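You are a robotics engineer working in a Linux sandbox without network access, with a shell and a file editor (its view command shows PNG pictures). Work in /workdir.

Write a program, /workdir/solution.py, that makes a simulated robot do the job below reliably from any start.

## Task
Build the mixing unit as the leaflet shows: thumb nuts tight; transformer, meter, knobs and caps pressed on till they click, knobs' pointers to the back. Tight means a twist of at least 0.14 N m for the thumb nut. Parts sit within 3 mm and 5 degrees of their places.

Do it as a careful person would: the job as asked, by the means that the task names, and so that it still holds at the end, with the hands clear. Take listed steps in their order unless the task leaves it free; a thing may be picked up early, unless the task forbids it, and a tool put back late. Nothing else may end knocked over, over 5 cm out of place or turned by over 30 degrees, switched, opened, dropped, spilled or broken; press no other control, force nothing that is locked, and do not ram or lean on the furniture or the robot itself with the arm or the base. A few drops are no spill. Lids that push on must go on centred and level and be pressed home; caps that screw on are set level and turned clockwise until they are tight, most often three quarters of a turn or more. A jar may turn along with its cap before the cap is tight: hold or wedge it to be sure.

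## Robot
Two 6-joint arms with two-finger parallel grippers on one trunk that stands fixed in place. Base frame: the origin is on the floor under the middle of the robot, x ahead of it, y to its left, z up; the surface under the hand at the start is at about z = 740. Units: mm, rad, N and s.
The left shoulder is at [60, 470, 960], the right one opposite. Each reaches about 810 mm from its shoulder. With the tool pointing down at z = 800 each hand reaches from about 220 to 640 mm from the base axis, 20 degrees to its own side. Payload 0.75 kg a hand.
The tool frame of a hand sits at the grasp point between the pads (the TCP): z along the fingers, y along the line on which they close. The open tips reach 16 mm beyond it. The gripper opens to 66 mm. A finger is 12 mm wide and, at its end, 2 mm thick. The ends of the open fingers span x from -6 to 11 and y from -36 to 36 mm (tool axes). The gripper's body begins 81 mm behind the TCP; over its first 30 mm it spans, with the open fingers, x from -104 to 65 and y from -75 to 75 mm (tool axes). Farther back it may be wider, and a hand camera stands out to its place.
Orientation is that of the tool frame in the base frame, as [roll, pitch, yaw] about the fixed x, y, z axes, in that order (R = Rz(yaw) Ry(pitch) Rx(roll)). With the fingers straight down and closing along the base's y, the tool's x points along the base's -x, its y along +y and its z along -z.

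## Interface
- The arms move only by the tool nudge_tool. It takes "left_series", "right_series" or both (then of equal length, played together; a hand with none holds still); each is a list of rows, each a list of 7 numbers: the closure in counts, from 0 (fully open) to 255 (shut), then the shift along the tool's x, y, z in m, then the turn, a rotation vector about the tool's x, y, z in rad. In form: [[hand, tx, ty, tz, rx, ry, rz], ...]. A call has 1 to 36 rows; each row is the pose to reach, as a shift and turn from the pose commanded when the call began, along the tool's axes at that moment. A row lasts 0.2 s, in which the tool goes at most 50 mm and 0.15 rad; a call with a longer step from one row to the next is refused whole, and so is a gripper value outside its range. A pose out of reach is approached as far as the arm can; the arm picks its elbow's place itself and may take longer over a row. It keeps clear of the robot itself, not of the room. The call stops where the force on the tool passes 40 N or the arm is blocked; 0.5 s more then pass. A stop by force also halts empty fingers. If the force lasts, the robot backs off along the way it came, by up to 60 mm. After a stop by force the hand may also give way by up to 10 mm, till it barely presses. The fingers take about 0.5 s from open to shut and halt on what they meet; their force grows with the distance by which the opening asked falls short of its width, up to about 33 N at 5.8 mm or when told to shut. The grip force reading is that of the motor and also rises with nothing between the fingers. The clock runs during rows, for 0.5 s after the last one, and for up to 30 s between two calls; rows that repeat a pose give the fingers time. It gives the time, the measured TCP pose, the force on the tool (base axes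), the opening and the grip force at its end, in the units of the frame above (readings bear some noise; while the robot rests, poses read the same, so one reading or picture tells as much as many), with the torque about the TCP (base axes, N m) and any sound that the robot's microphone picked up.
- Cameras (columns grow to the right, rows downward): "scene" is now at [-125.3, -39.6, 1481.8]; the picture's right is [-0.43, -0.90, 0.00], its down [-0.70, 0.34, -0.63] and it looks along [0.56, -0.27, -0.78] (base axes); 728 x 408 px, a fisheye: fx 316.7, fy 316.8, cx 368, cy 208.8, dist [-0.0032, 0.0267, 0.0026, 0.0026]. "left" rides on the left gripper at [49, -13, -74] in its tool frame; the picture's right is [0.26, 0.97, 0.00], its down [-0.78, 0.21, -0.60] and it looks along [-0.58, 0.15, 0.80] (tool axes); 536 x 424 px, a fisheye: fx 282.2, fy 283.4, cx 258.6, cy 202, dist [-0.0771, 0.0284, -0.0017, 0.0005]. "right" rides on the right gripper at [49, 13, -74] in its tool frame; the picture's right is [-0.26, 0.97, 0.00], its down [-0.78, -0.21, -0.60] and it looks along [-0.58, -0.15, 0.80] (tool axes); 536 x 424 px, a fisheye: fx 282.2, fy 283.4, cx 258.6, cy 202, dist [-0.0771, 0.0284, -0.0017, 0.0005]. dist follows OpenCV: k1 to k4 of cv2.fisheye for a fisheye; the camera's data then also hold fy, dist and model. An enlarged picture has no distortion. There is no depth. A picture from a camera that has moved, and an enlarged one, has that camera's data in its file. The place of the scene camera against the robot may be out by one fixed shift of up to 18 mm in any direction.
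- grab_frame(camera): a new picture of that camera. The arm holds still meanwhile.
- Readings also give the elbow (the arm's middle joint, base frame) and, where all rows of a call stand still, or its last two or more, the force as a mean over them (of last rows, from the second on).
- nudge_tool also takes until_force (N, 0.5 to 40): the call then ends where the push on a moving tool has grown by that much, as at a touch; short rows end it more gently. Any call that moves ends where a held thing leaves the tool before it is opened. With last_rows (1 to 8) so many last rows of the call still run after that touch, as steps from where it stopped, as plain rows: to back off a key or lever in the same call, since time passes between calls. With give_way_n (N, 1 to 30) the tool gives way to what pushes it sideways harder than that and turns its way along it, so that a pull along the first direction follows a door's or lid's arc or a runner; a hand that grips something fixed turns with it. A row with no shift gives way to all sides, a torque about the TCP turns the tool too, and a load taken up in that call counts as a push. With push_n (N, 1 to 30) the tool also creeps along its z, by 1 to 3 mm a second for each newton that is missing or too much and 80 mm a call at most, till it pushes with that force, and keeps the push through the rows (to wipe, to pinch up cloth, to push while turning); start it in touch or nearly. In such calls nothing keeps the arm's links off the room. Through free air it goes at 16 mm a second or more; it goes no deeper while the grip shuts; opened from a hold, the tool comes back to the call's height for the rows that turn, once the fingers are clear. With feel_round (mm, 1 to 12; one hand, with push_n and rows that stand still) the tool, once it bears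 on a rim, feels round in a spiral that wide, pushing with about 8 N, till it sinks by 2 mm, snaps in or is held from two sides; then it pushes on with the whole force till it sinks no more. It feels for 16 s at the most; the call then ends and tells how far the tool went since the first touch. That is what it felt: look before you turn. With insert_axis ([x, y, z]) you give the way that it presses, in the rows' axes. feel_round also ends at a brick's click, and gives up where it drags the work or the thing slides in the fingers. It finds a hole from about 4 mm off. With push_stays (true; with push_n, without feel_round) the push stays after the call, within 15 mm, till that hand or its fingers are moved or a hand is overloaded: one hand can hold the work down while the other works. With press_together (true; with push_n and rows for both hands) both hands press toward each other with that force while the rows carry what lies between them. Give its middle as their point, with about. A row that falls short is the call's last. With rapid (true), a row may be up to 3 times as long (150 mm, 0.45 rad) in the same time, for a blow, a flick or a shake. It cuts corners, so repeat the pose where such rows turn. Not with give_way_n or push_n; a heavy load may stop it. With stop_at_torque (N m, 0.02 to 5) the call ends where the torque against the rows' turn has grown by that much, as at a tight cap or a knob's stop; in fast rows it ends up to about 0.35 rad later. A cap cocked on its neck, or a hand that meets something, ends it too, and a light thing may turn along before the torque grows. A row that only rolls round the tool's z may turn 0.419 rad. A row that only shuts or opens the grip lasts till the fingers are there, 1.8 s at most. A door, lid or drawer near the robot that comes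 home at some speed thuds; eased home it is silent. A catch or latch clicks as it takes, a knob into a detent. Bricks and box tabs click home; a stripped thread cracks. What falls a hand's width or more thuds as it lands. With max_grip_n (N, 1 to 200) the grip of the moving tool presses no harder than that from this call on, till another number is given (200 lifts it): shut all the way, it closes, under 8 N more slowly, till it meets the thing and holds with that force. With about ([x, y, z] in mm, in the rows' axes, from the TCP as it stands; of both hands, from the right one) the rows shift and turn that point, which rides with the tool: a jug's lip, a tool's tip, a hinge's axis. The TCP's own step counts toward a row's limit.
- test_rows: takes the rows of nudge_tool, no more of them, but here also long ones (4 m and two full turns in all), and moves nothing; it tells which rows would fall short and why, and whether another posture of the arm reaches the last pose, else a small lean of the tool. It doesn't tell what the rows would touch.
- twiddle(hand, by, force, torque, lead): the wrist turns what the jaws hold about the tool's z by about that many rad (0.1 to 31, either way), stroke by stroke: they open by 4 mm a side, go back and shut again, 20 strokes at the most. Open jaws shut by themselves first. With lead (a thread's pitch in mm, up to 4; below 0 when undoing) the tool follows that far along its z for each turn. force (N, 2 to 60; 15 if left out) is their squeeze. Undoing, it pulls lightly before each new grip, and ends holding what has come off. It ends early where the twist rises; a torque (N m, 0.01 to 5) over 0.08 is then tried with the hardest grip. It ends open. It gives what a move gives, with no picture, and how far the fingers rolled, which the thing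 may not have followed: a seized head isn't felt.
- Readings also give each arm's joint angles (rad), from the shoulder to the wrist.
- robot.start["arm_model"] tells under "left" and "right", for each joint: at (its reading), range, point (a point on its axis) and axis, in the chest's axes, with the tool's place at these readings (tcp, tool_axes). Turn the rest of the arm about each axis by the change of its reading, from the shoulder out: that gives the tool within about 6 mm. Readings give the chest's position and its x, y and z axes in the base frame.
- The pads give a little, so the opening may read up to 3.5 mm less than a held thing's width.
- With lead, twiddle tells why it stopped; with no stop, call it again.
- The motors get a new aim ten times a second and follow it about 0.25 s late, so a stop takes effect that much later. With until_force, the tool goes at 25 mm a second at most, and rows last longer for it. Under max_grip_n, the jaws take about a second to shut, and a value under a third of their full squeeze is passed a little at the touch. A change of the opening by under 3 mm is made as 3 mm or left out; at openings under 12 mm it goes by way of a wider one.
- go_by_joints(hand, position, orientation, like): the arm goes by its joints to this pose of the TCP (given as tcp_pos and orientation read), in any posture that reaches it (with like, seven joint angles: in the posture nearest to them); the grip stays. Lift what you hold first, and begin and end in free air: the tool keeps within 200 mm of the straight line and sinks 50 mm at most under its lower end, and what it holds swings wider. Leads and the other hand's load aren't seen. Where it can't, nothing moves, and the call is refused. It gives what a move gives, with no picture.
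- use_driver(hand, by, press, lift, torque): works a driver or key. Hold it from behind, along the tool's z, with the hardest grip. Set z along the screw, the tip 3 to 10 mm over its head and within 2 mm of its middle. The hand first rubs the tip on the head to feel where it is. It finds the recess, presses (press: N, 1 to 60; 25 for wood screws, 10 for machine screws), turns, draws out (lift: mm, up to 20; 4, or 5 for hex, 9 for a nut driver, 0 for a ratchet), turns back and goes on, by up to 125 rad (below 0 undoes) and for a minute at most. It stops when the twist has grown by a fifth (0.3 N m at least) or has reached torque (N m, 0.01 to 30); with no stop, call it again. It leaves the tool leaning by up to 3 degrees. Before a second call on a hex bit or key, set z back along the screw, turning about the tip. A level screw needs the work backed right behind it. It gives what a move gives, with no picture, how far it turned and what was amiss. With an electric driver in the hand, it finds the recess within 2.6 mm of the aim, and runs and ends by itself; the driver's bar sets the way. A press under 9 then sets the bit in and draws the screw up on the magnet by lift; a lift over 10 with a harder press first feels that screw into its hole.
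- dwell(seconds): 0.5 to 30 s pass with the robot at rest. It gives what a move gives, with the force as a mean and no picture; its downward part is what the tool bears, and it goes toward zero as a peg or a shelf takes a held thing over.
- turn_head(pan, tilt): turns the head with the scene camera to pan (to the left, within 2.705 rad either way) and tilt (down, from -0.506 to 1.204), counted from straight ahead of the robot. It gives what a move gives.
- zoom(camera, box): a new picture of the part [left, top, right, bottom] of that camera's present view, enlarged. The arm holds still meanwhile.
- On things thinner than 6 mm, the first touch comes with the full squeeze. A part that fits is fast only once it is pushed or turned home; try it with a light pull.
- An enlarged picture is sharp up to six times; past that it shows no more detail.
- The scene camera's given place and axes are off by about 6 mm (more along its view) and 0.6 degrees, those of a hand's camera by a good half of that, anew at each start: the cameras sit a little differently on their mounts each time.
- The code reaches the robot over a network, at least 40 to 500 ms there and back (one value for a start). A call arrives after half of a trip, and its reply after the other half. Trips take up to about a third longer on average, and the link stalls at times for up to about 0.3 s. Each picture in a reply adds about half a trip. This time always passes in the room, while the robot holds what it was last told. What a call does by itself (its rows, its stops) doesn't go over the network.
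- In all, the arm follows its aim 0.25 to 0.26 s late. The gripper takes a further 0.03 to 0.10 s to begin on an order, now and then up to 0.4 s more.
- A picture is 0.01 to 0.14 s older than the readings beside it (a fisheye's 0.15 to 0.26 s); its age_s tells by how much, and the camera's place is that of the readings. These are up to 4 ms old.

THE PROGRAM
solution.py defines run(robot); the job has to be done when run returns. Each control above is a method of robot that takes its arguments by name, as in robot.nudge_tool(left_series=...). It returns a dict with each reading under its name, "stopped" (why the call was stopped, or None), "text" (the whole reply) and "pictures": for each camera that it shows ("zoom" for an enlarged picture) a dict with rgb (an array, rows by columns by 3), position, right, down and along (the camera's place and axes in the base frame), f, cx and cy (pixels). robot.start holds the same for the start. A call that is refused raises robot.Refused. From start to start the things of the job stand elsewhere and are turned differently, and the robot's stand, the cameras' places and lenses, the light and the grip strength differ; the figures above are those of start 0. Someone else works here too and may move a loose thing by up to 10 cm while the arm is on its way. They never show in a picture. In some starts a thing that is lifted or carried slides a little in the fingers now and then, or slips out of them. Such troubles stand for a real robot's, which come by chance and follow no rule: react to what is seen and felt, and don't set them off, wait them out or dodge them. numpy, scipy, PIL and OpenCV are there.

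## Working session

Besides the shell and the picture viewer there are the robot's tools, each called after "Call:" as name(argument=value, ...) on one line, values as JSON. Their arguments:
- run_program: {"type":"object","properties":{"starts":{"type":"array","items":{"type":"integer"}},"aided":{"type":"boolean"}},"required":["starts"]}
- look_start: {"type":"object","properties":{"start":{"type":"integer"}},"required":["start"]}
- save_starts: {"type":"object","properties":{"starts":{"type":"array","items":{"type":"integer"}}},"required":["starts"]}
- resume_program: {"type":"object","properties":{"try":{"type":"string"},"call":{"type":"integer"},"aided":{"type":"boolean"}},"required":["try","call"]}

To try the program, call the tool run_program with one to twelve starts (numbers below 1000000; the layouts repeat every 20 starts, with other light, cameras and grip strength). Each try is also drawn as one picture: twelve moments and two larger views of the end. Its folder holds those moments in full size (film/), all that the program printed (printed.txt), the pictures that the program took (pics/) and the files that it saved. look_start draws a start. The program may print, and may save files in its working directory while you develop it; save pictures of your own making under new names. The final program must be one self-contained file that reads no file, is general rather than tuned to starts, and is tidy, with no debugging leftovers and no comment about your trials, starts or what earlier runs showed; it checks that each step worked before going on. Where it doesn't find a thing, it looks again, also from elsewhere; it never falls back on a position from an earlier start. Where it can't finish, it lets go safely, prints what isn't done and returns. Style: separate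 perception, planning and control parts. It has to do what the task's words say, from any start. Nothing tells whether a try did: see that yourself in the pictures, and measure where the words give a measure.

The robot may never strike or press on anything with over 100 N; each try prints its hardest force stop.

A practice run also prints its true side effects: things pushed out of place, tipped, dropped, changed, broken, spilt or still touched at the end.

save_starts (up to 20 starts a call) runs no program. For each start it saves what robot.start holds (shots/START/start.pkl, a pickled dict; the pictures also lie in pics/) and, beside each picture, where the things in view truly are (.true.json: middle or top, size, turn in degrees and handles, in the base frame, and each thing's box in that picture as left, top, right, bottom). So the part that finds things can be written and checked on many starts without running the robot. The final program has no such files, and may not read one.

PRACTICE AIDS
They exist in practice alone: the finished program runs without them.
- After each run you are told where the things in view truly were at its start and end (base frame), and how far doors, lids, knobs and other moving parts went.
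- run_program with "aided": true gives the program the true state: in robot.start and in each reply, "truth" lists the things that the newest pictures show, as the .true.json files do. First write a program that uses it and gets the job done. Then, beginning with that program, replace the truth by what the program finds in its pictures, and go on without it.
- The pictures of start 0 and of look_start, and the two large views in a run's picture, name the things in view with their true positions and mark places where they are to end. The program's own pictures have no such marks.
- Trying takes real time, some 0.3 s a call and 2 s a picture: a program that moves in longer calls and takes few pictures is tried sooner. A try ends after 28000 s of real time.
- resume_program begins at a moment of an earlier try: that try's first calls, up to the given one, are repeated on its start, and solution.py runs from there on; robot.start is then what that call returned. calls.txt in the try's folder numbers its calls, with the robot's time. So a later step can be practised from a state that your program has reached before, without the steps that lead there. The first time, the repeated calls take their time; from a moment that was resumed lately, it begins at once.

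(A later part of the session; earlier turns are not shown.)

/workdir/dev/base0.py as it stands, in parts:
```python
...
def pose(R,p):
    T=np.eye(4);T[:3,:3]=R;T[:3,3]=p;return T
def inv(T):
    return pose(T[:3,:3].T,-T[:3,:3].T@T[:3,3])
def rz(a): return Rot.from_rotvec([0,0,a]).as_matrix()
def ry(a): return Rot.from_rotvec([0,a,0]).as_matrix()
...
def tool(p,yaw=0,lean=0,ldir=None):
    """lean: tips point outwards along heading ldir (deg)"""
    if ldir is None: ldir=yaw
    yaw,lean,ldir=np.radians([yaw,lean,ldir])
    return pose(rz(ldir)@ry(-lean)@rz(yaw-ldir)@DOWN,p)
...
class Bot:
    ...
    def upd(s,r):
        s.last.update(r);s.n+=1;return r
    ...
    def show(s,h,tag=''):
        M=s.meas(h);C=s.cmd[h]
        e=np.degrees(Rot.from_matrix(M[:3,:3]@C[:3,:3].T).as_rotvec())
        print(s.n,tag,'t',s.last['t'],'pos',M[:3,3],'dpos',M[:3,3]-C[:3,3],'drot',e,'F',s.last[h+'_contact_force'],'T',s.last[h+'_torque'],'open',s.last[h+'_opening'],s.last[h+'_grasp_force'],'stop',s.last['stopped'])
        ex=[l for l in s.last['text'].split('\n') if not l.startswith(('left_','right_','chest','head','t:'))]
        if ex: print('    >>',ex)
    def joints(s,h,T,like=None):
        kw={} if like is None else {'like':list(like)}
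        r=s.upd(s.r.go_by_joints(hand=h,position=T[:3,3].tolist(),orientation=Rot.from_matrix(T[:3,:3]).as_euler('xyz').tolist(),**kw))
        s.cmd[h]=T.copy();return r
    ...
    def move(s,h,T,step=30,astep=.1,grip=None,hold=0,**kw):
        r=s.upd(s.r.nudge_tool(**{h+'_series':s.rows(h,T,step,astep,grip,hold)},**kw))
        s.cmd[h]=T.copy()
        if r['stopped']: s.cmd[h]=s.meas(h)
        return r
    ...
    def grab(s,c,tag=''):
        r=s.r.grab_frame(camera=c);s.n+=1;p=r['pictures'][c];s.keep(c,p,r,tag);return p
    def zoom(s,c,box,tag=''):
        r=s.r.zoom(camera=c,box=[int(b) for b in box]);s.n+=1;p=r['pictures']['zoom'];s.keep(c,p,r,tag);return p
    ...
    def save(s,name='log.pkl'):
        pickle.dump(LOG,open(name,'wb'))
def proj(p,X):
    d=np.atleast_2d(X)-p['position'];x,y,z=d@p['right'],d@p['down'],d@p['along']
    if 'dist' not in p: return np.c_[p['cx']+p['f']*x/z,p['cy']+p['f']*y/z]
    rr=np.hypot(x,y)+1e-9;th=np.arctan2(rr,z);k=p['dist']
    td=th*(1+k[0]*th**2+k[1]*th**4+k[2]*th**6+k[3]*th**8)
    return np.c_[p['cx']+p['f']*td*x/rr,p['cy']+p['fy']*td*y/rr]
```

```bash
cd /workdir/dev; cat > mont.py <<'EOF'
import sys,cv2,numpy as np
def mont(ims,cols,w=None,labels=None):
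    w=w or max(i.shape[1] for i in ims)
    ims=[cv2.resize(i,(w,int(round(i.shape[0]*w/i.shape[1]))),interpolation=cv2.INTER_AREA if w<i.shape[1] else cv2.INTER_CUBIC) for i in ims]
    rows=[]
    for r in range(0,len(ims),cols):
        row=ims[r:r+cols];h=max(i.shape[0] for i in row)
        o=np.zeros((h,w*cols,3),np.uint8)
        for k,i in enumerate(row):
            o[:i.shape[0],k*w:(k+1)*w]=i
            if labels: cv2.putText(o,str(labels[r+k]),(k*w+3,14),0,.45,(0,255,255),1)
        rows.append(o)
    return np.vstack(rows)
if __name__=='__main__':
    out,cols,w=sys.argv[1],int(sys.argv[2]),int(sys.argv[3]);fs=sys.argv[4:]
    cv2.imwrite(out,mont([cv2.imread(f) for f in fs],cols,w,[f.split('/')[-1][:-4] for f in fs]))
EOF
P=../runs/004_start1/pics; python3 mont.py /tmp/m.png 3 536 $P/003_right.png $P/011_right.png $P/015_right.png $P/023_right.png $P/025_right.png $P/012_zoom.png;  python3 mont.py /tmp/m2.png 2 600 $P/005_zoom.png $P/006_zoom.png $P/007_zoom.png $P/008_zoom.png; python3 -c "
import cv2;print(cv2.imread('$P/012_zoom.png').shape)"
```

```text
(536, 536, 3)
```

View /tmp/m.png

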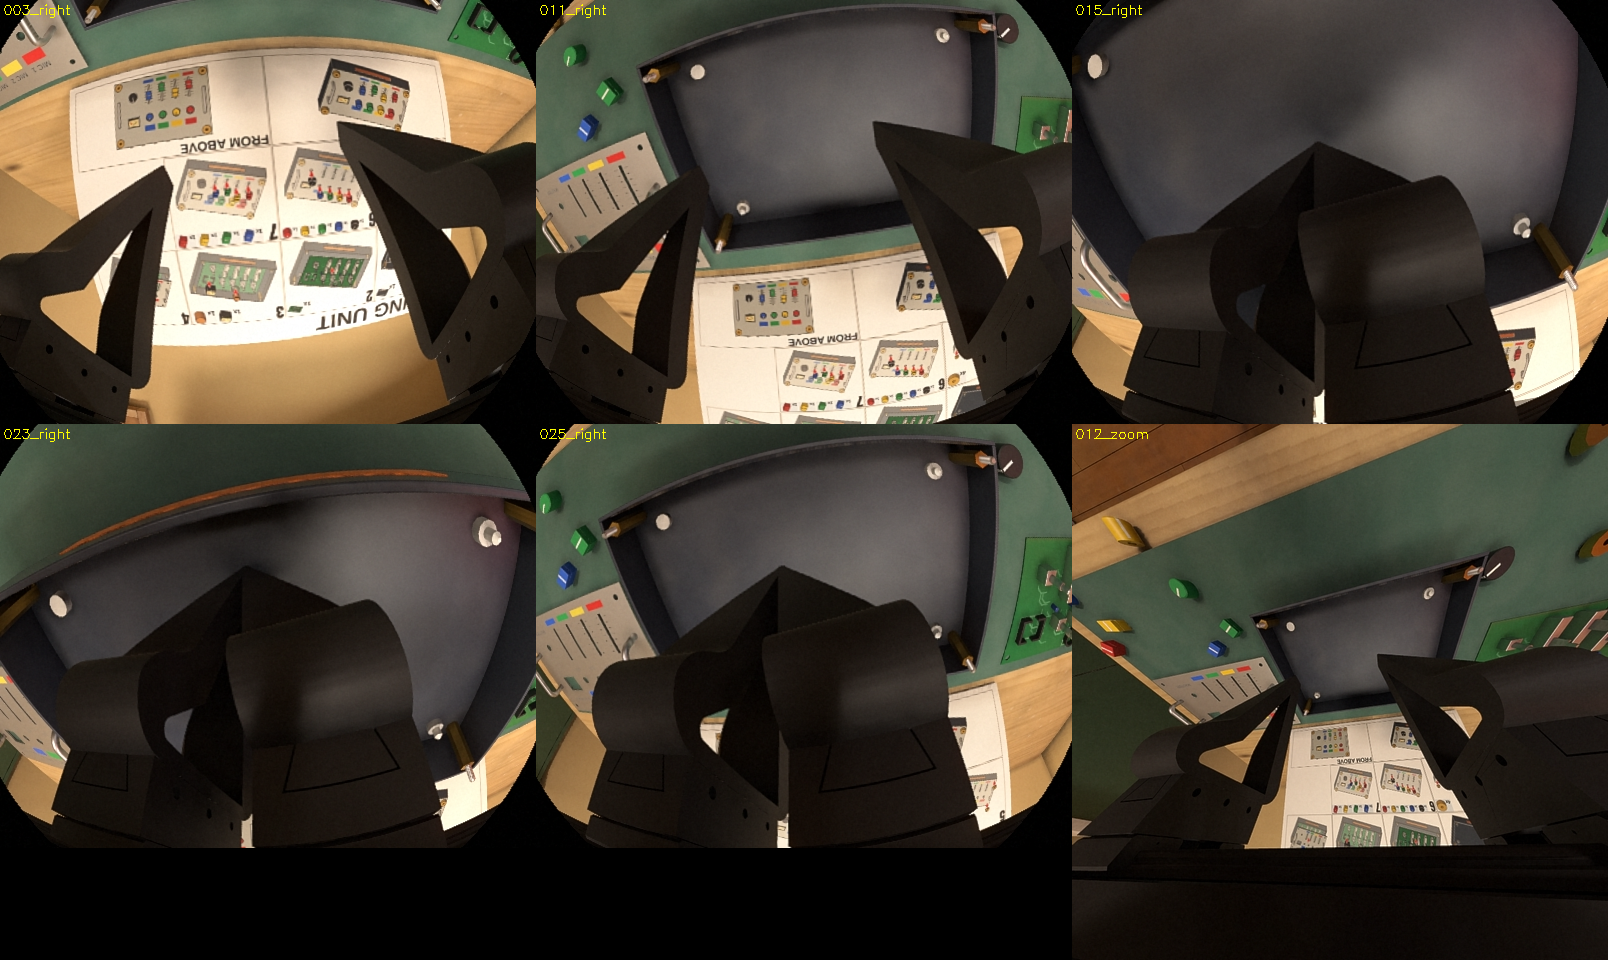

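View /tmp/m2.png

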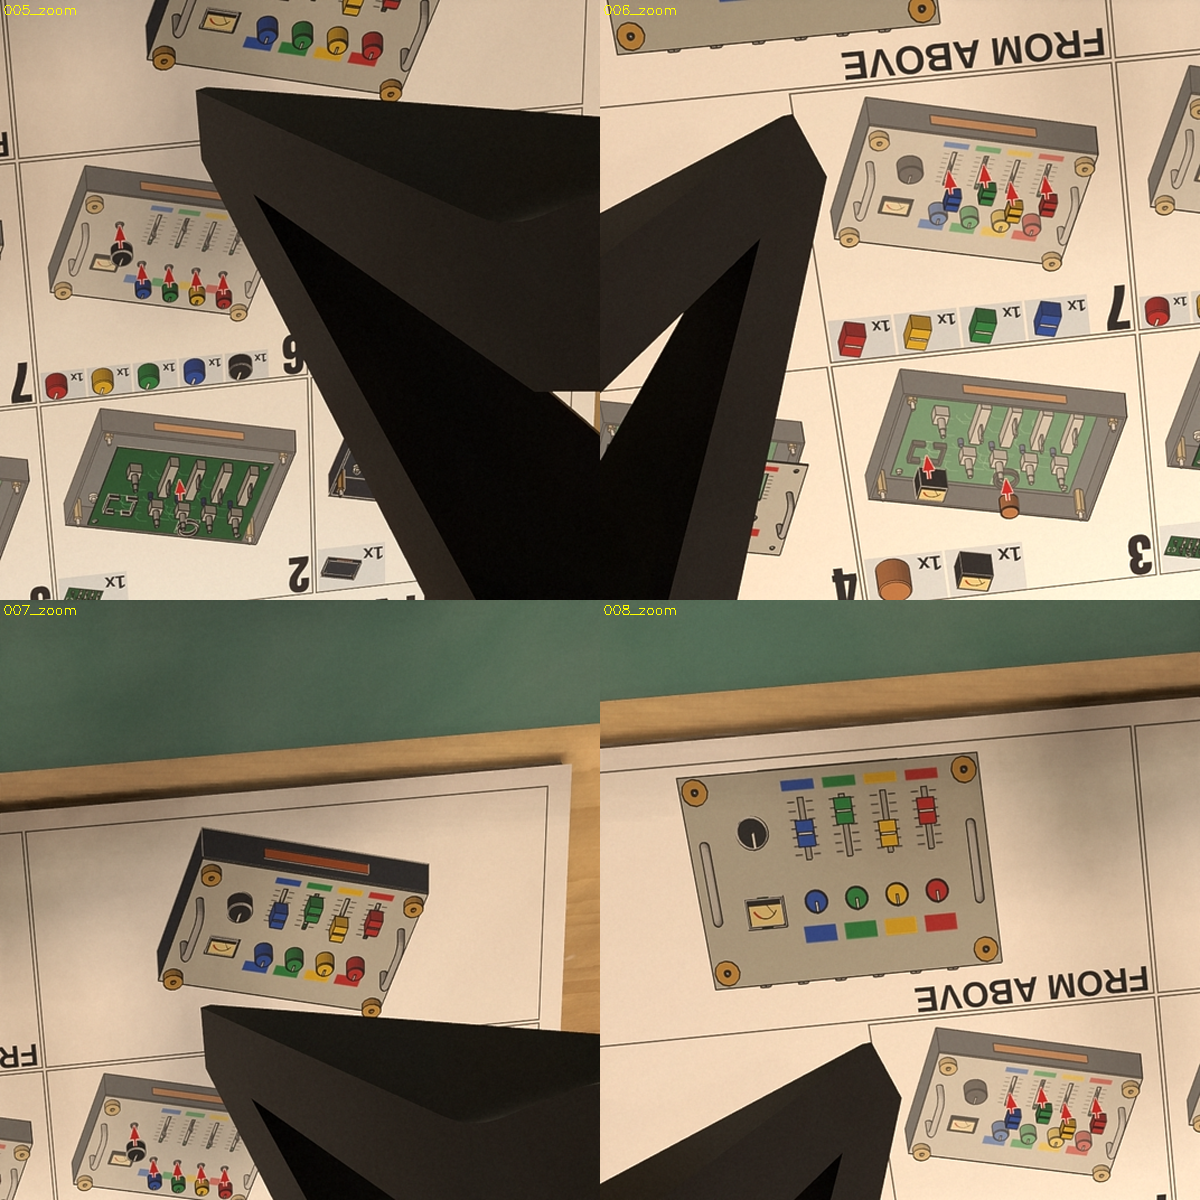

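```bash
cd /workdir/dev && cat >> base0.py <<'EOF'
import sys
_out=open('out.txt','w') if __name__!='base0' else sys.stdout
_print=print
def print(*a): _print(*a,file=_out,flush=True)
SH={'left':np.array([60,470,960.]),'right':np.array([60,-470,960.])};SG={'left':-1,'right':1}
LIM=np.array([[-3.054,3.054],[-1.815,1.222],[0.035,3.107],[-3.054,3.054],[-1.833,2.199],[-3.054,3.054]])
def fk(h,q):
    s=SG[h];A=rz(s*q[0]);e=SH[h]+A@ry(q[1]+.1965)@[0,0,305.9];B=A@ry(q[1]+q[2]);w=e+B@[0,0,300.]
    R=B@rz(s*q[3])@ry(q[4])@rz(s*q[5]);return pose(R,w+R@[0,0,199.8])
def ik(h,T):
    s=SG[h];w=T[:3,3]-T[:3,2]*199.8-SH[h];d=np.linalg.norm(w)
    if d>605: return None
    az=np.arctan2(w[1],w[0]);g=np.arccos((d*d-305.9**2-9e4)/(600*305.9))
    up=np.arccos(w[2]/d)-np.arctan2(300*np.sin(g),305.9+300*np.cos(g))
    W=(rz(az)@ry(up+g)).T@T[:3,:3]
    return np.array([s*az,up-.1965,g+.1965,s*np.arctan2(W[1,2],W[0,2]),np.arccos(W[2,2]),s*np.arctan2(W[2,1],-W[2,0])])
def camT(h):
    s=1 if h=='right' else -1
    return np.array([49,13*s,-74.])
def view(h,X,dist,yaw,lean,ldir=None,via=(14,0,16)):
    T=tool([0,0,0],yaw,lean,ldir);c=camT(h);d=np.array(via)-c;d/=np.linalg.norm(d)
    T[:3,3]=np.array(X)-T[:3,:3]@(c+d*dist);return T
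def zoom_at(b,h,p,X,size,tag):
    u,v=proj(p,X)[0];d=np.linalg.norm(np.array(X)-p['position']);w=max(size/2/d*p['f'],20)
    H,W=p['rgb'].shape[:2]
    return b.zoom(h,[max(u-w,0),max(v-w,0),min(u+w,W-1),min(v+w,H-1)],tag)
EOF
cat > e2.py <<'EOF'
def run(robot):
    b=Bot(robot); t0=time.time()
    b.joints('left',tool([250,250,1050],-30)); b.show('left')
    b.joints('right',tool([250,-470,1050],0))
    for pan,tilt in[(.5,.5),(-.9,.6),(-.3,.8)]:
        b.upd(robot.turn_head(pan=pan,tilt=tilt)); p=b.grab('scene','room')
    for X,s in [([534,57,760],260),([530,-245,760],300),([530,-548,760],300)]: zoom_at(b,'scene',p,X,s,'s')
    def shot(h,X,dist,yaw,lean,size,tag,ldir=None):
        T=view(h,X,dist,yaw,lean,ldir)
        if ik(h,T) is None: print('unreach',tag,X);return
        b.move(h,T,hold=3);b.show(h,tag);p=b.grab(h,tag);zoom_at(b,h,p,X,size,tag)
    shot('right',[529,-548,750],380,0,-25,330,'panel')
    shot('right',[529,-548,750],300,0,-10,330,'panel')
    shot('right',[529,-548,750],300,30,15,330,'panel')
    shot('right',[530,-245,750],380,30,-20,330,'case')
    shot('right',[530,-245,750],300,0,0,330,'case')
    shot('right',[530,-245,750],300,45,20,330,'case')
    shot('right',[530,-245,750],300,-20,20,330,'case')
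    shot('right',[534,57,750],300,50,25,260,'board')
    shot('right',[534,57,750],200,50,38,200,'board')
    b.move('right',tool([250,-470,1050],0))
    shot('left',[534,57,750],330,-40,-5,260,'board')
    shot('left',[534,57,750],250,-10,15,260,'board')
    shot('left',[534,57,750],200,-40,35,200,'board')
    shot('left',[358,116,760],150,-50,20,70,'meter')
    shot('left',[358,116,760],150,-120,20,70,'meter')
    shot('left',[358,116,760],150,-30,-30,70,'meter')
    shot('left',[389,204,750],140,0,10,50,'nut')
    shot('left',[389,204,750],140,-80,20,50,'nut')
    shot('left',[443,221,751],140,-80,20,50,'trafo')
    shot('left',[395,23,754],140,-50,30,50,'nut')
    b.move('left',tool([250,250,1050],-30))
    shot('right',[332,-469,756],140,0,25,50,'knob')
    shot('right',[273,-499,750],140,-80,20,50,'knob')
    shot('right',[273,-499,750],140,80,20,50,'knob')
    shot('right',[387,-439,755],140,0,25,50,'cap')
    print(time.time()-t0)
    b.save()
EOF
cat base0.py e2.py > ../solution.py; python3 -c "
from base0 import *
import pickle
d=pickle.load(open('../shots/0/start.pkl','rb'))
for h in ['left','right']:
    q=np.delete(d['arm_model'][h]['at'],2);T=fk(h,q);print(T,d['arm_model'][h]['tcp'],q,ik(h,T))
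    p=d['pictures'][h];M=pose(Rot.from_euler('xyz',d[h+'_orientation']).as_matrix(),d[h+'_tcp_pos'])
    print(inv(M)@pose(np.c_[p['right'],p['down'],p['along']],p['position']))
"
```

```text
[[ -1.     0.    -0.01 343.76]
 [  0.     1.     0.    85.34]
 [  0.01   0.    -1.   994.98]
 [  0.     0.     0.     1.  ]] [343.7, 85.4, 35.1] [0.93 0.43 1.18 0.   1.53 0.93] [0.93 0.43 1.18 0.   1.53 0.93]
[[  0.26  -0.78  -0.58  48.16]
 [  0.97   0.21   0.15 -12.65]
 [ -0.    -0.6    0.8  -73.81]
 [  0.     0.     0.     1.  ]]
[[  -1.     -0.     -0.01  352.29]
 [  -0.      1.     -0.01 -224.22]
 [   0.01   -0.01   -1.   1080.91]
 [   0.      0.      0.      1.  ]] [352.3, -224.3, 121.0] [0.7  0.09 1.39 0.   1.68 0.7 ] [ 0.7   0.09  1.39 -0.    1.68  0.7 ]
[[ -0.26  -0.78  -0.58  47.63]
 [  0.97  -0.21  -0.15  13.09]
 [ -0.    -0.6    0.8  -73.38]
 [  0.     0.     0.     1.  ]]
```

Call:
run_program(starts=[1], aided=true)

```text
start 1: the program ran to its end; ended at 87 s after 73 calls; force stops 0; side effects: none; picture: runs/005_start1/film.png
truly, at the start (base frame, mm): circuit board middle [534.0, 57.0, 771.0], turned -90.0 degrees; mixing unit panel middle [529.0, -548.0, 766.0], turned -90.0 degrees; copper transformer middle [443.0, 221.0, 751.0], turned 2.0 degrees; level meter middle [358.0, 116.0, 760.0], turned 151.0 degrees; gain knob middle [292.0, -702.0, 748.0], turned -14.0 degrees; fader cap middle [373.0, -670.0, 755.0], turned 38.0 degrees; thumb nut middle [389.0, 204.0, 750.0], turned -175.0 degrees; gain knob middle [273.0, -499.0, 750.0], turned -97.0 degrees; fader cap middle [346.0, -622.0, 755.0], turned -11.0 degrees; thumb nut middle [395.0, 23.0, 754.0], turned 8.0 degrees; gain knob middle [332.0, -469.0, 756.0], turned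 -132.0 degrees; fader cap middle [387.0, -439.0, 755.0], turned 117.0 degrees; thumb nut middle [296.0, 85.0, 754.0], turned -162.0 degrees; gain knob middle [301.0, -657.0, 756.0], turned 135.0 degrees; fader cap middle [410.0, -487.0, 755.0], turned -146.0 degrees; thumb nut middle [317.0, -38.0, 754.0], turned 67.0 degrees
truly, at the end (base frame, mm): circuit board middle [534.0, 57.0, 771.0], turned -90.0 degrees; mixing unit panel middle [529.0, -548.0, 766.0], turned -90.0 degrees; copper transformer middle [443.0, 221.0, 751.0], turned 2.0 degrees; level meter middle [358.0, 116.0, 760.0], turned 151.0 degrees; fader cap middle [373.0, -670.0, 755.0], turned 38.0 degrees; gain knob middle [273.0, -499.0, 750.0], turned -97.0 degrees; fader cap middle [346.0, -622.0, 755.0], turned -11.0 degrees; thumb nut middle [395.0, 23.0, 754.0], turned 8.0 degrees; gain knob middle [332.0, -469.0, 756.0], turned -132.0 degrees; fader cap middle [387.0, -439.0, 755.0], turned 117.0 degrees; thumb nut middle [296.0, 85.0, 754.0], turned -162.0 degrees; gain knob middle [301.0, -657.0, 756.0], turned 135.0 degrees; fader cap middle [410.0, -487.0, 755.0], turned -146.0 degrees; thumb nut middle [317.0, -38.0, 754.0], turned 67.0 degrees; master knob middle [391.0, -81.0, 756.0], turned -141.0 degrees; kit board middle [459.0, -248.0, 744.0], turned -90.0 degrees
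truly, parts that move: teal mailer front wall turns from 90 (shut) to 0 (open) degrees: 0 at the start, 0 to 0 on the way, 0 at the end
```

```bash
cd /workdir; d=$(ls -d runs/* | tail -1); ls $d/pics | grep png | tr '\n' ' '; grep -v '>>' $d/out.txt | cut -c1-150
```

```text
000_left.png 000_right.png 000_scene.png 004_scene.png 006_scene.png 008_scene.png 009_zoom.png 010_zoom.png 011_zoom.png 013_right.png 014_zoom.png 017_right.png 018_zoom.png 020_right.png 021_zoom.png 024_right.png 025_zoom.png 027_right.png 028_zoom.png 031_right.png 032_zoom.png 034_right.png 035_zoom.png 039_left.png 040_zoom.png 043_left.png 044_zoom.png 046_left.png 047_zoom.png 050_left.png 051_zoom.png 053_left.png 055_zoom.png 057_left.png 058_zoom.png 061_left.png 062_zoom.png 064_left.png 065_zoom.png 067_left.png 068_zoom.png 072_right.png 073_zoom.png 076_right.png 077_zoom.png 080_right.png 081_zoom.png 083_right.png 084_zoom.png 1  t 1.3 pos [ 249.6  248.3 1044.9] dpos [-0.4 -1.7 -5.1] drot [ 0.87  0.75 -0.12] F [2.3, -2.5, 0.3] T [0.03, 0.11, 0.0] open 65.9 0.0 stop None
unreach panel [529, -548, 750]
12 panel t 11.8 pos [ 502.6 -520.2  953.8] dpos [-3.8   0.77 -6.42] drot [-0.03  0.77  0.1 ] F [-5.2, 0.9, -0.8] T [0.02, -0.1, 0.02] open 65.9 0.1 st
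15 panel t 14.6 pos [ 419.  -578.5  920.1] dpos [ -1.81   0.76 -10.87] drot [ 0.41  1.48 -0.01] F [2.8, -0.9, -0.7] T [-0.09, -0.05, -0.02] open 65.9 
unreach case [530, -245, 750]
18 case t 18.6 pos [ 466.5 -218.9  944.9] dpos [-4.74 -0.93 -8.2 ] drot [-0.61  0.8   0.21] F [-3.8, -2.6, -0.2] T [-0.02, -0.09, 0.02] open 65.9 0.0 
21 case t 21.7 pos [ 420.5 -314.2  910.7] dpos [ -2.23  -0.15 -10.06] drot [-0.49  1.54 -0.02] F [4.2, 0.8, -0.5] T [-0.04, 0.06, 0.03] open 65.9 0.0 
24 case t 25.5 pos [ 418.8 -180.4  912.3] dpos [-3.28 -3.44 -8.46] drot [-0.62  0.77  0.13] F [-2.2, -3.6, -0.5] T [0.08, -0.05, 0.03] open 65.9 0.0 s
27 board t 29.5 pos [422.7 -36.2 900.9] dpos [-1.19 -4.02 -8.34] drot [-1.17  0.6  -0.25] F [-2.8, -4.4, 0.2] T [0.05, -0.09, -0.01] open 65.9 0.1 sto
30 board t 31.7 pos [462.7  -2.8 812.7] dpos [ -5.43  -2.58 -10.5 ] drot [-1.48  1.02  0.27] F [-3.5, -4.1, 1.1] T [-0.09, 0.04, -0.01] open 65.9 0.2 
unreach board [534, 57, 750]
34 board t 39.6 pos [448.5  53.7 881.1] dpos [-3.16  2.85 -9.91] drot [0.9  1.05 0.  ] F [-4.9, 4.8, -0.9] T [-0.11, -0.02, -0.03] open 65.9 0.1 stop 
37 board t 42.4 pos [458.  102.8 808.1] dpos [ -4.22   3.43 -19.51] drot [ 1.57  1.44 -0.13] F [3.1, -3.4, -3.4] T [0.08, 0.06, 0.01] open 65.9 0.1 st
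40 meter t 44.7 pos [334.  134.2 808.1] dpos [ -1.49   2.28 -10.89] drot [1.27 0.81 0.19] F [2.0, -3.2, -2.6] T [-0.08, -0.05, 0.0] open 65.9 0.1 stop
43 meter t 48.7 pos [361.1 145.3 813.3] dpos [-4.16  2.7  -5.69] drot [0.53 0.91 0.01] F [-3.5, 2.8, 0.4] T [-0.08, -0.07, 0.09] open 65.9 0.1 stop No
46 meter t 53.7 pos [375.9  98.5 811.9] dpos [-2.88  2.6  -6.44] drot [ 0.84  0.4  -0.31] F [-4.8, 6.0, 1.5] T [-0.06, -0.11, 0.02] open 65.9 0.1 stop
49 nut t 56.8 pos [373.2 200.6 792.5] dpos [ -4.93   2.28 -11.75] drot [ 1.    1.52 -0.22] F [3.3, -3.7, -1.4] T [0.07, 0.09, 0.06] open 65.9 0.1 stop
52 nut t 61.2 pos [375.6 224.6 795.5] dpos [-4.31  1.76 -6.04] drot [0.43 0.55 0.04] F [-0.5, -0.4, -0.2] T [0.0, -0.02, -0.01] open 65.9 0.1 stop Non
55 trafo t 62.4 pos [374.4 222.6 795.6] dpos [0. 0. 0.] drot [0. 0. 0.] F [0.8, 0.1, 0.5] T [0.03, 0.14, -0.09] open 65.9 0.1 stop stopped in row 2 (l
58 nut t 65.2 pos [376.4  47.5 800.3] dpos [ 4.25  6.11 -0.96] drot [ 0.74 -0.39  0.74] F [-1.7, 2.9, 1.3] T [0.1, 0.07, 0.03] open 65.9 0.0 stop None
62 knob t 71.1 pos [ 306.6 -464.   810.5] dpos [-0.86 -0.68  4.91] drot [0.29 1.11 0.16] F [0.6, 0.6, 1.3] T [-0.05, 0.09, -0.05] open 65.9 0.0 stop N
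65 knob t 75.5 pos [ 269.5 -479.4  805.9] dpos [-5.6  -1.21  4.36] drot [0.33 1.41 0.31] F [-2.1, -0.6, -0.3] T [0.06, -0.07, 0.03] open 65.9 0.1 stop
68 knob t 82.5 pos [ 259.6 -516.9  806.2] dpos [-4.31  0.94  4.66] drot [0.34 1.28 0.1 ] F [-1.8, 1.8, 0.0] T [-0.05, -0.1, -0.02] open 65.9 0.0 stop 
71 cap t 86.9 pos [ 356.8 -435.8  806.4] dpos [-5.66 -2.48  1.81] drot [0.35 1.79 0.06] F [-1.9, -1.1, 1.2] T [0.02, -0.08, 0.02] open 65.9 0.0 stop N
62.82030272483826
```

```bash
cd /workdir/dev; grep -A1 '^55 ' ../runs/005_start1/out.txt | cut -c130-600; P=../runs/005_start1/pics; python3 mont.py /tmp/m.png 2 728 $P/004_scene.png $P/006_scene.png $P/008_scene.png ../runs/005_start1/film/08*;  python3 mont.py /tmp/m2.png 3 536 $P/014_zoom.png $P/018_zoom.png $P/021_zoom.png $P/025_zoom.png $P/028_zoom.png $P/032_zoom.png $P/035_zoom.png $P/040_zoom.png $P/044_zoom.png; python3 mont.py /tmp/m3.png 4 400 $P/047_zoom.png $P/051_zoom.png $P/055_zoom.png $P/058_zoom.png $P/062_zoom.png $P/064_left.png $P/068_zoom.png $P/073_zoom.png $P/077_zoom.png $P/081_zoom.png $P/084_zoom.png
```

```text
p stopped in row 2 (left hand): the arm was blocked (hand on something outside); the commanded pose is now the measured one
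est press of base, trunk or arm so far: 31 N', 'stops so far: 1', 'stopped in row 2 (left hand): the arm was blocked (hand on something outside); the commanded pose is now the measured one']
```

View /tmp/m.png

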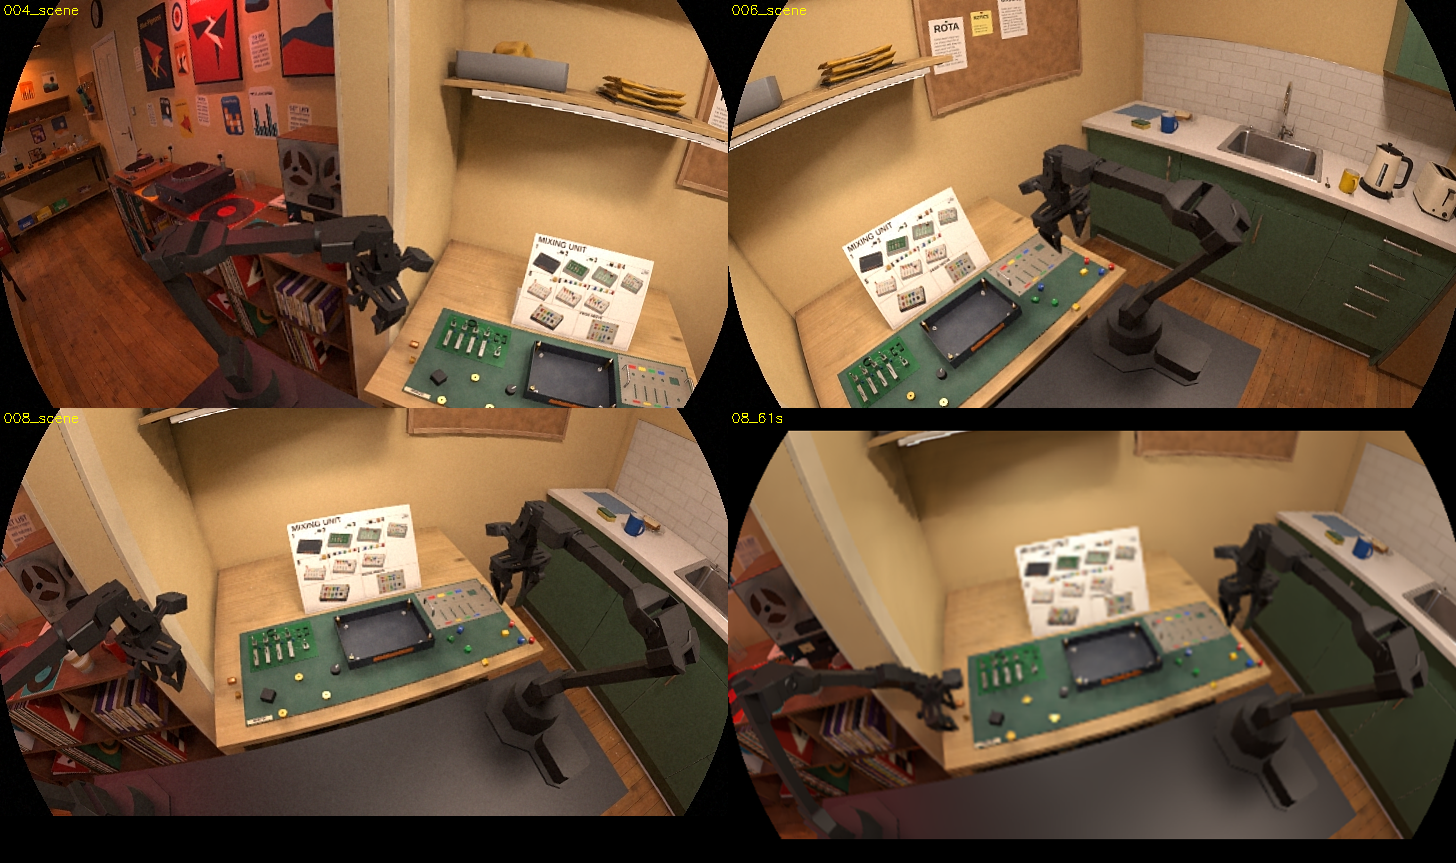

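View /tmp/m2.png

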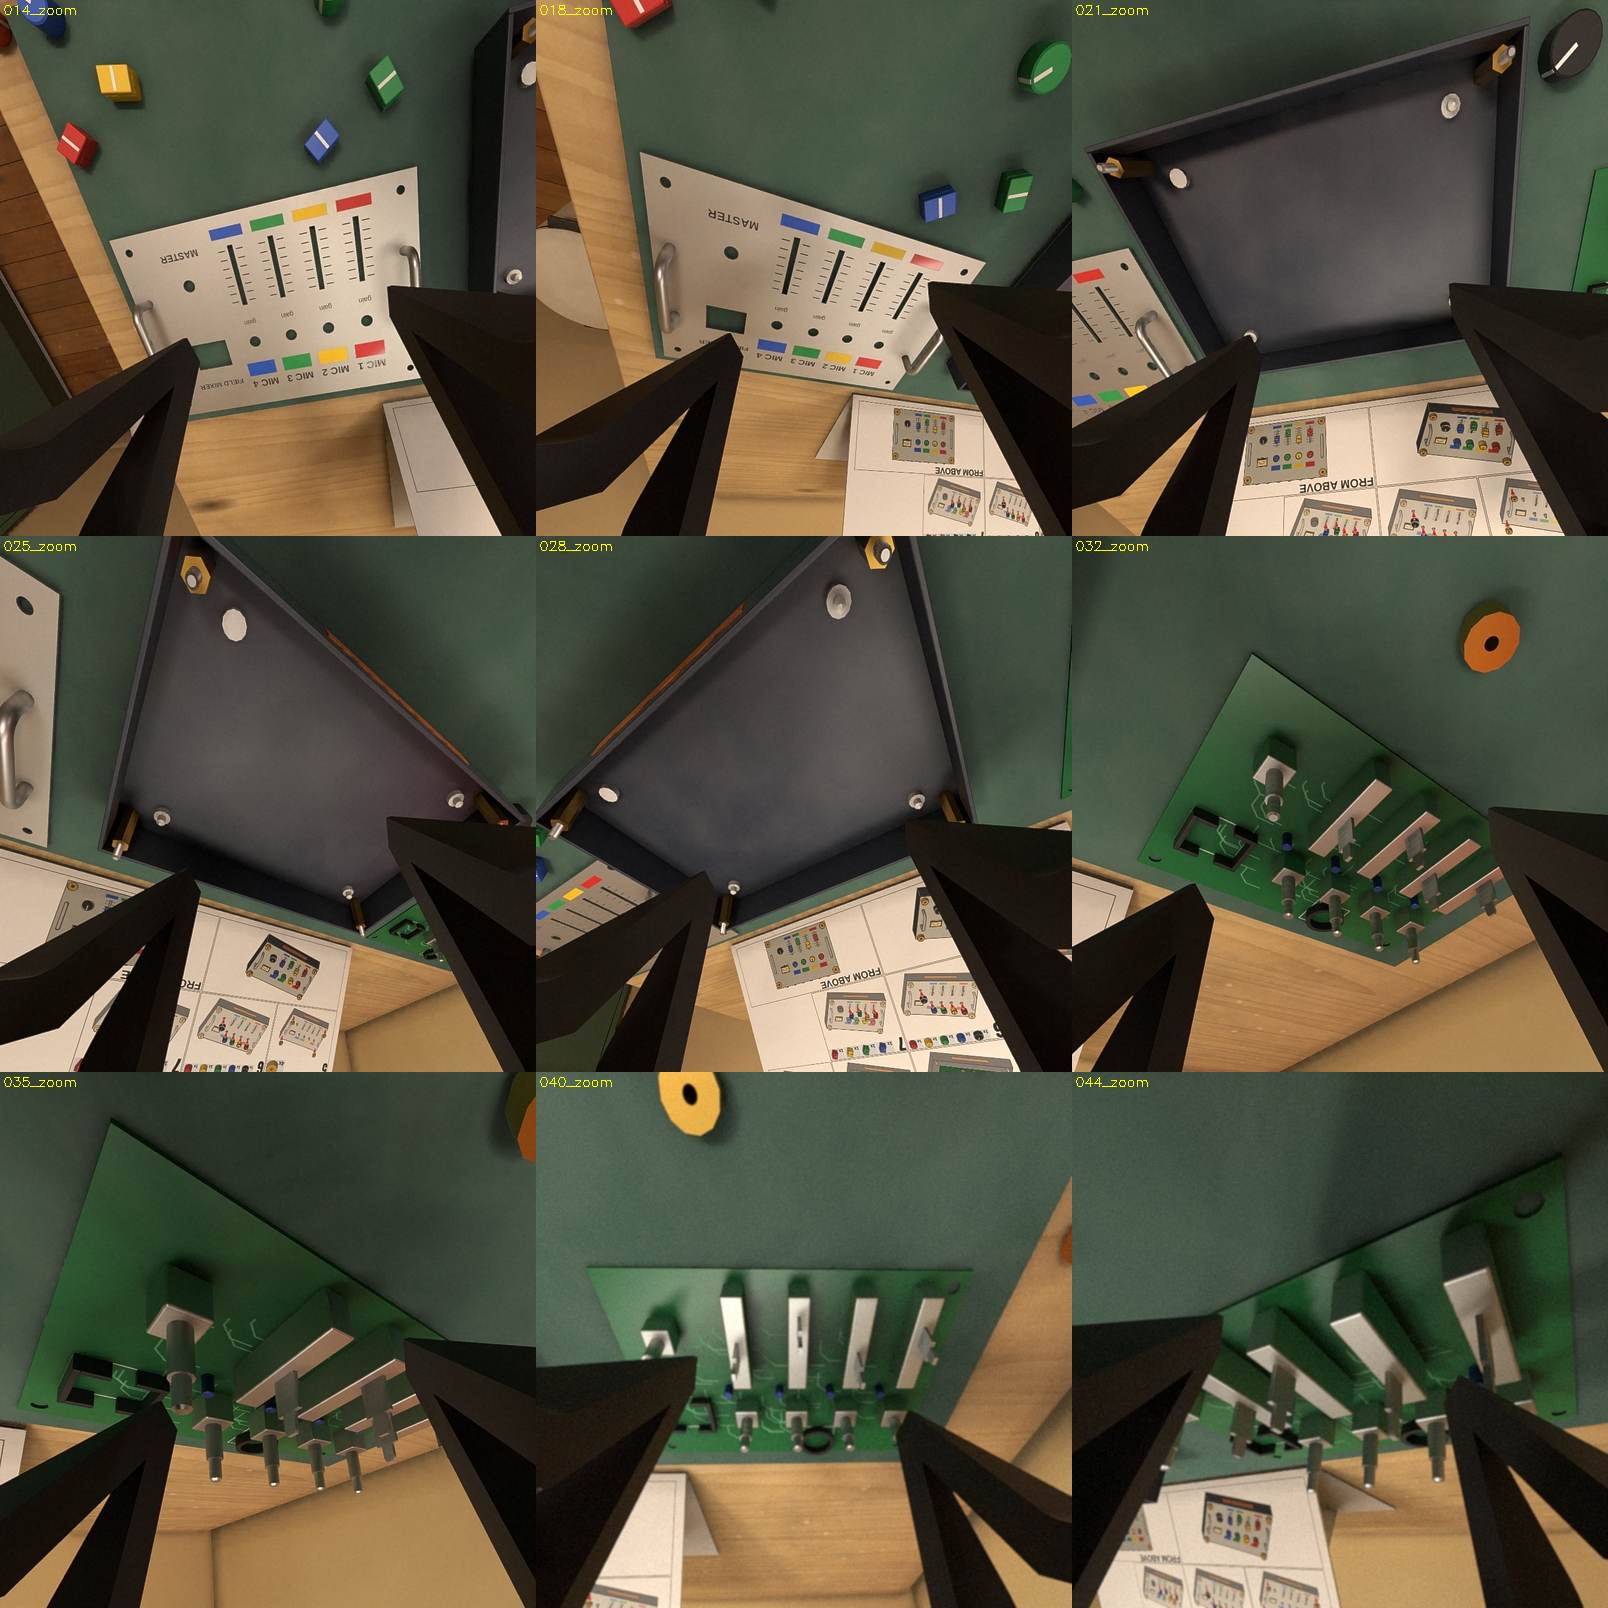

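View /tmp/m3.png

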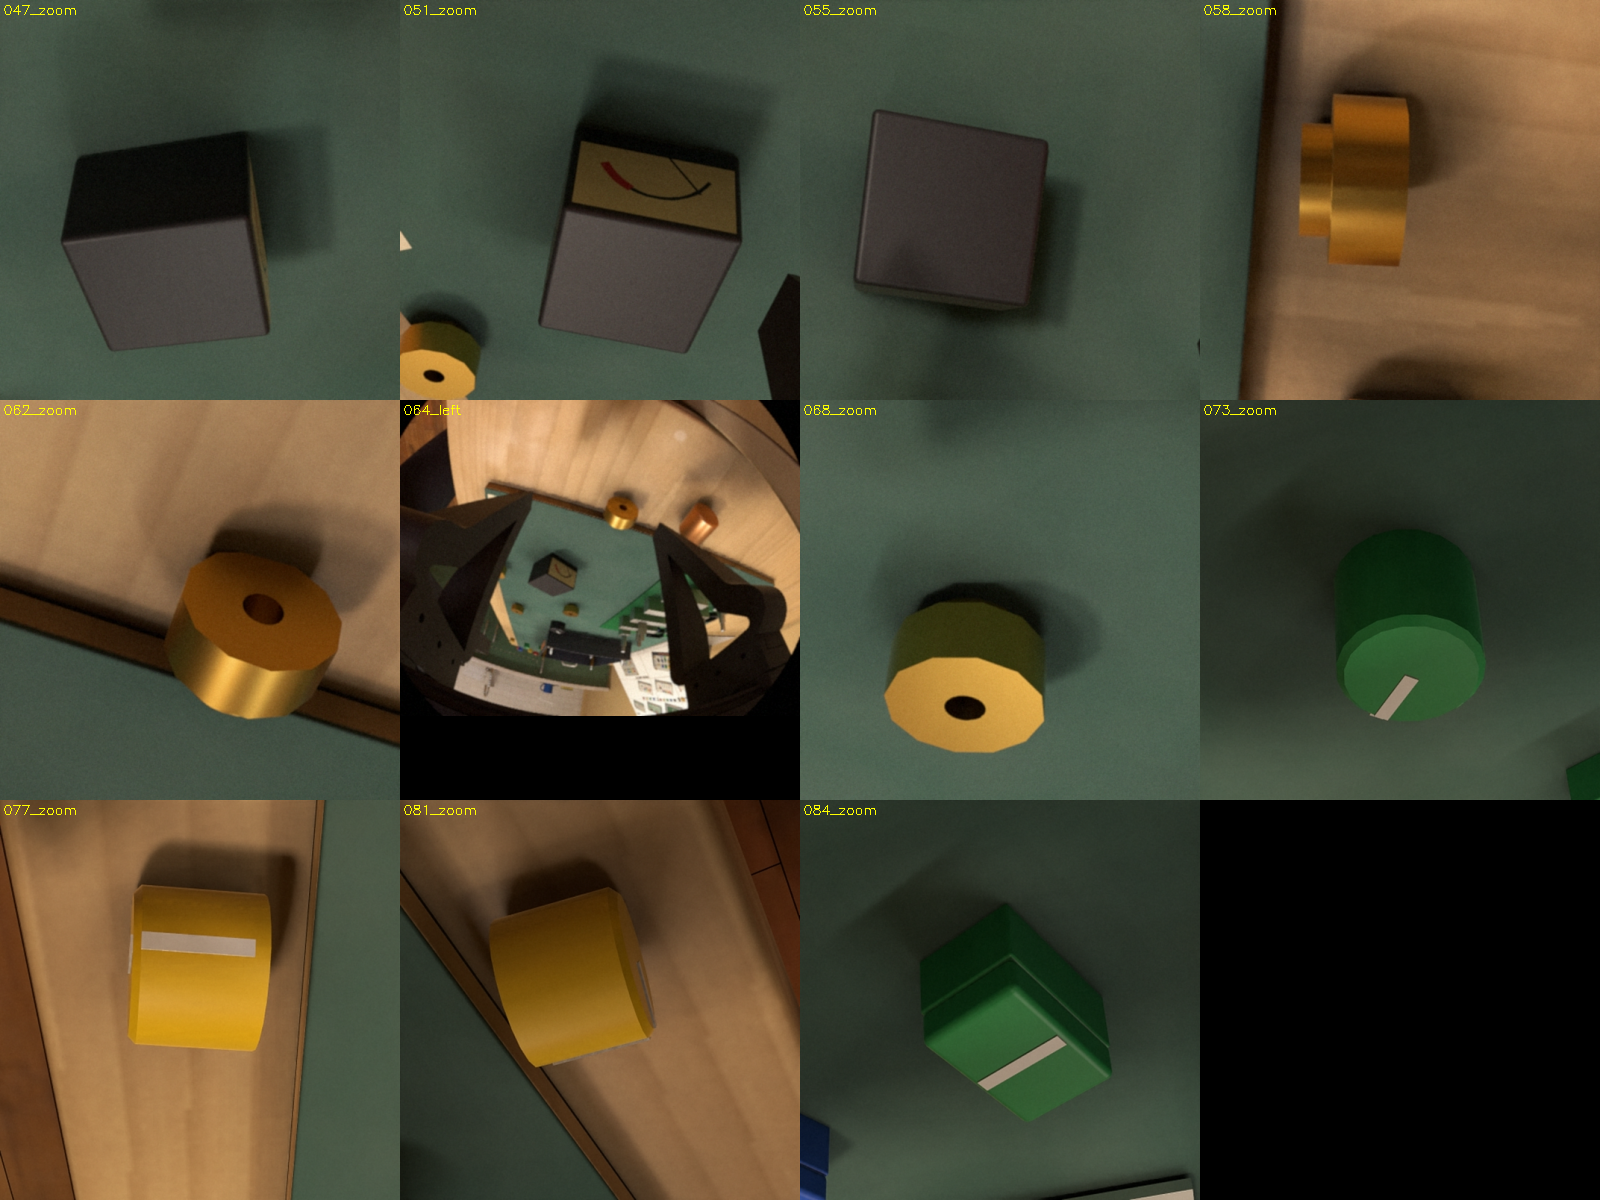

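```bash
cd /workdir/dev; cat > rect.py <<'EOF'
from base0 import *
def rectify(p,z,x0,x1,y0,y1,s):
    xs=np.arange(x1,x0,-1/s);ys=np.arange(y1,y0,-1/s)
    X,Y=np.meshgrid(xs,ys,indexing='ij');uv=proj(p,np.c_[X.ravel(),Y.ravel(),np.full(X.size,z)]).reshape(*X.shape,2).astype(np.float32)
    return cv2.remap(np.ascontiguousarray(p['rgb'][...,::-1]),uv[...,0],uv[...,1],cv2.INTER_CUBIC)
if __name__=='__main__':
    L=pickle.load(open('../runs/005_start1/log.pkl','rb'))
    for i,l in enumerate(L): print(i,l['cam'],l['tag'],'dist' in l['pic'],l['pic']['f'],end='; ')
    import mont
    cv2.imwrite('/tmp/m.png',np.hstack([L[i]['pic']['rgb'][...,::-1] for i in(3,4)]))
    cv2.imwrite('/tmp/m2.png',L[5]['pic']['rgb'][...,::-1])
    for t in L[2]['truth']+L[0]['truth']+L[8]['truth']+L[10]['truth']:
        if not any(k in t['name'] for k in['nut','gain','cap']): print(t)
EOF
python3 rect.py
```

```text
Traceback (most recent call last):
  File "/workdir/dev/rect.py", line 8, in <module>
    for i,l in enumerate(L): print(i,l['cam'],l['tag'],'dist' in l['pic'],l['pic']['f'],end='; ')
                             ~~~~~^^^^^^^^^^^^^^^^^^^^^^^^^^^^^^^^^^^^^^^^^^^^^^^^^^^^^^^^^^^^^^^
TypeError: print() got an unexpected keyword argument 'end'
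```

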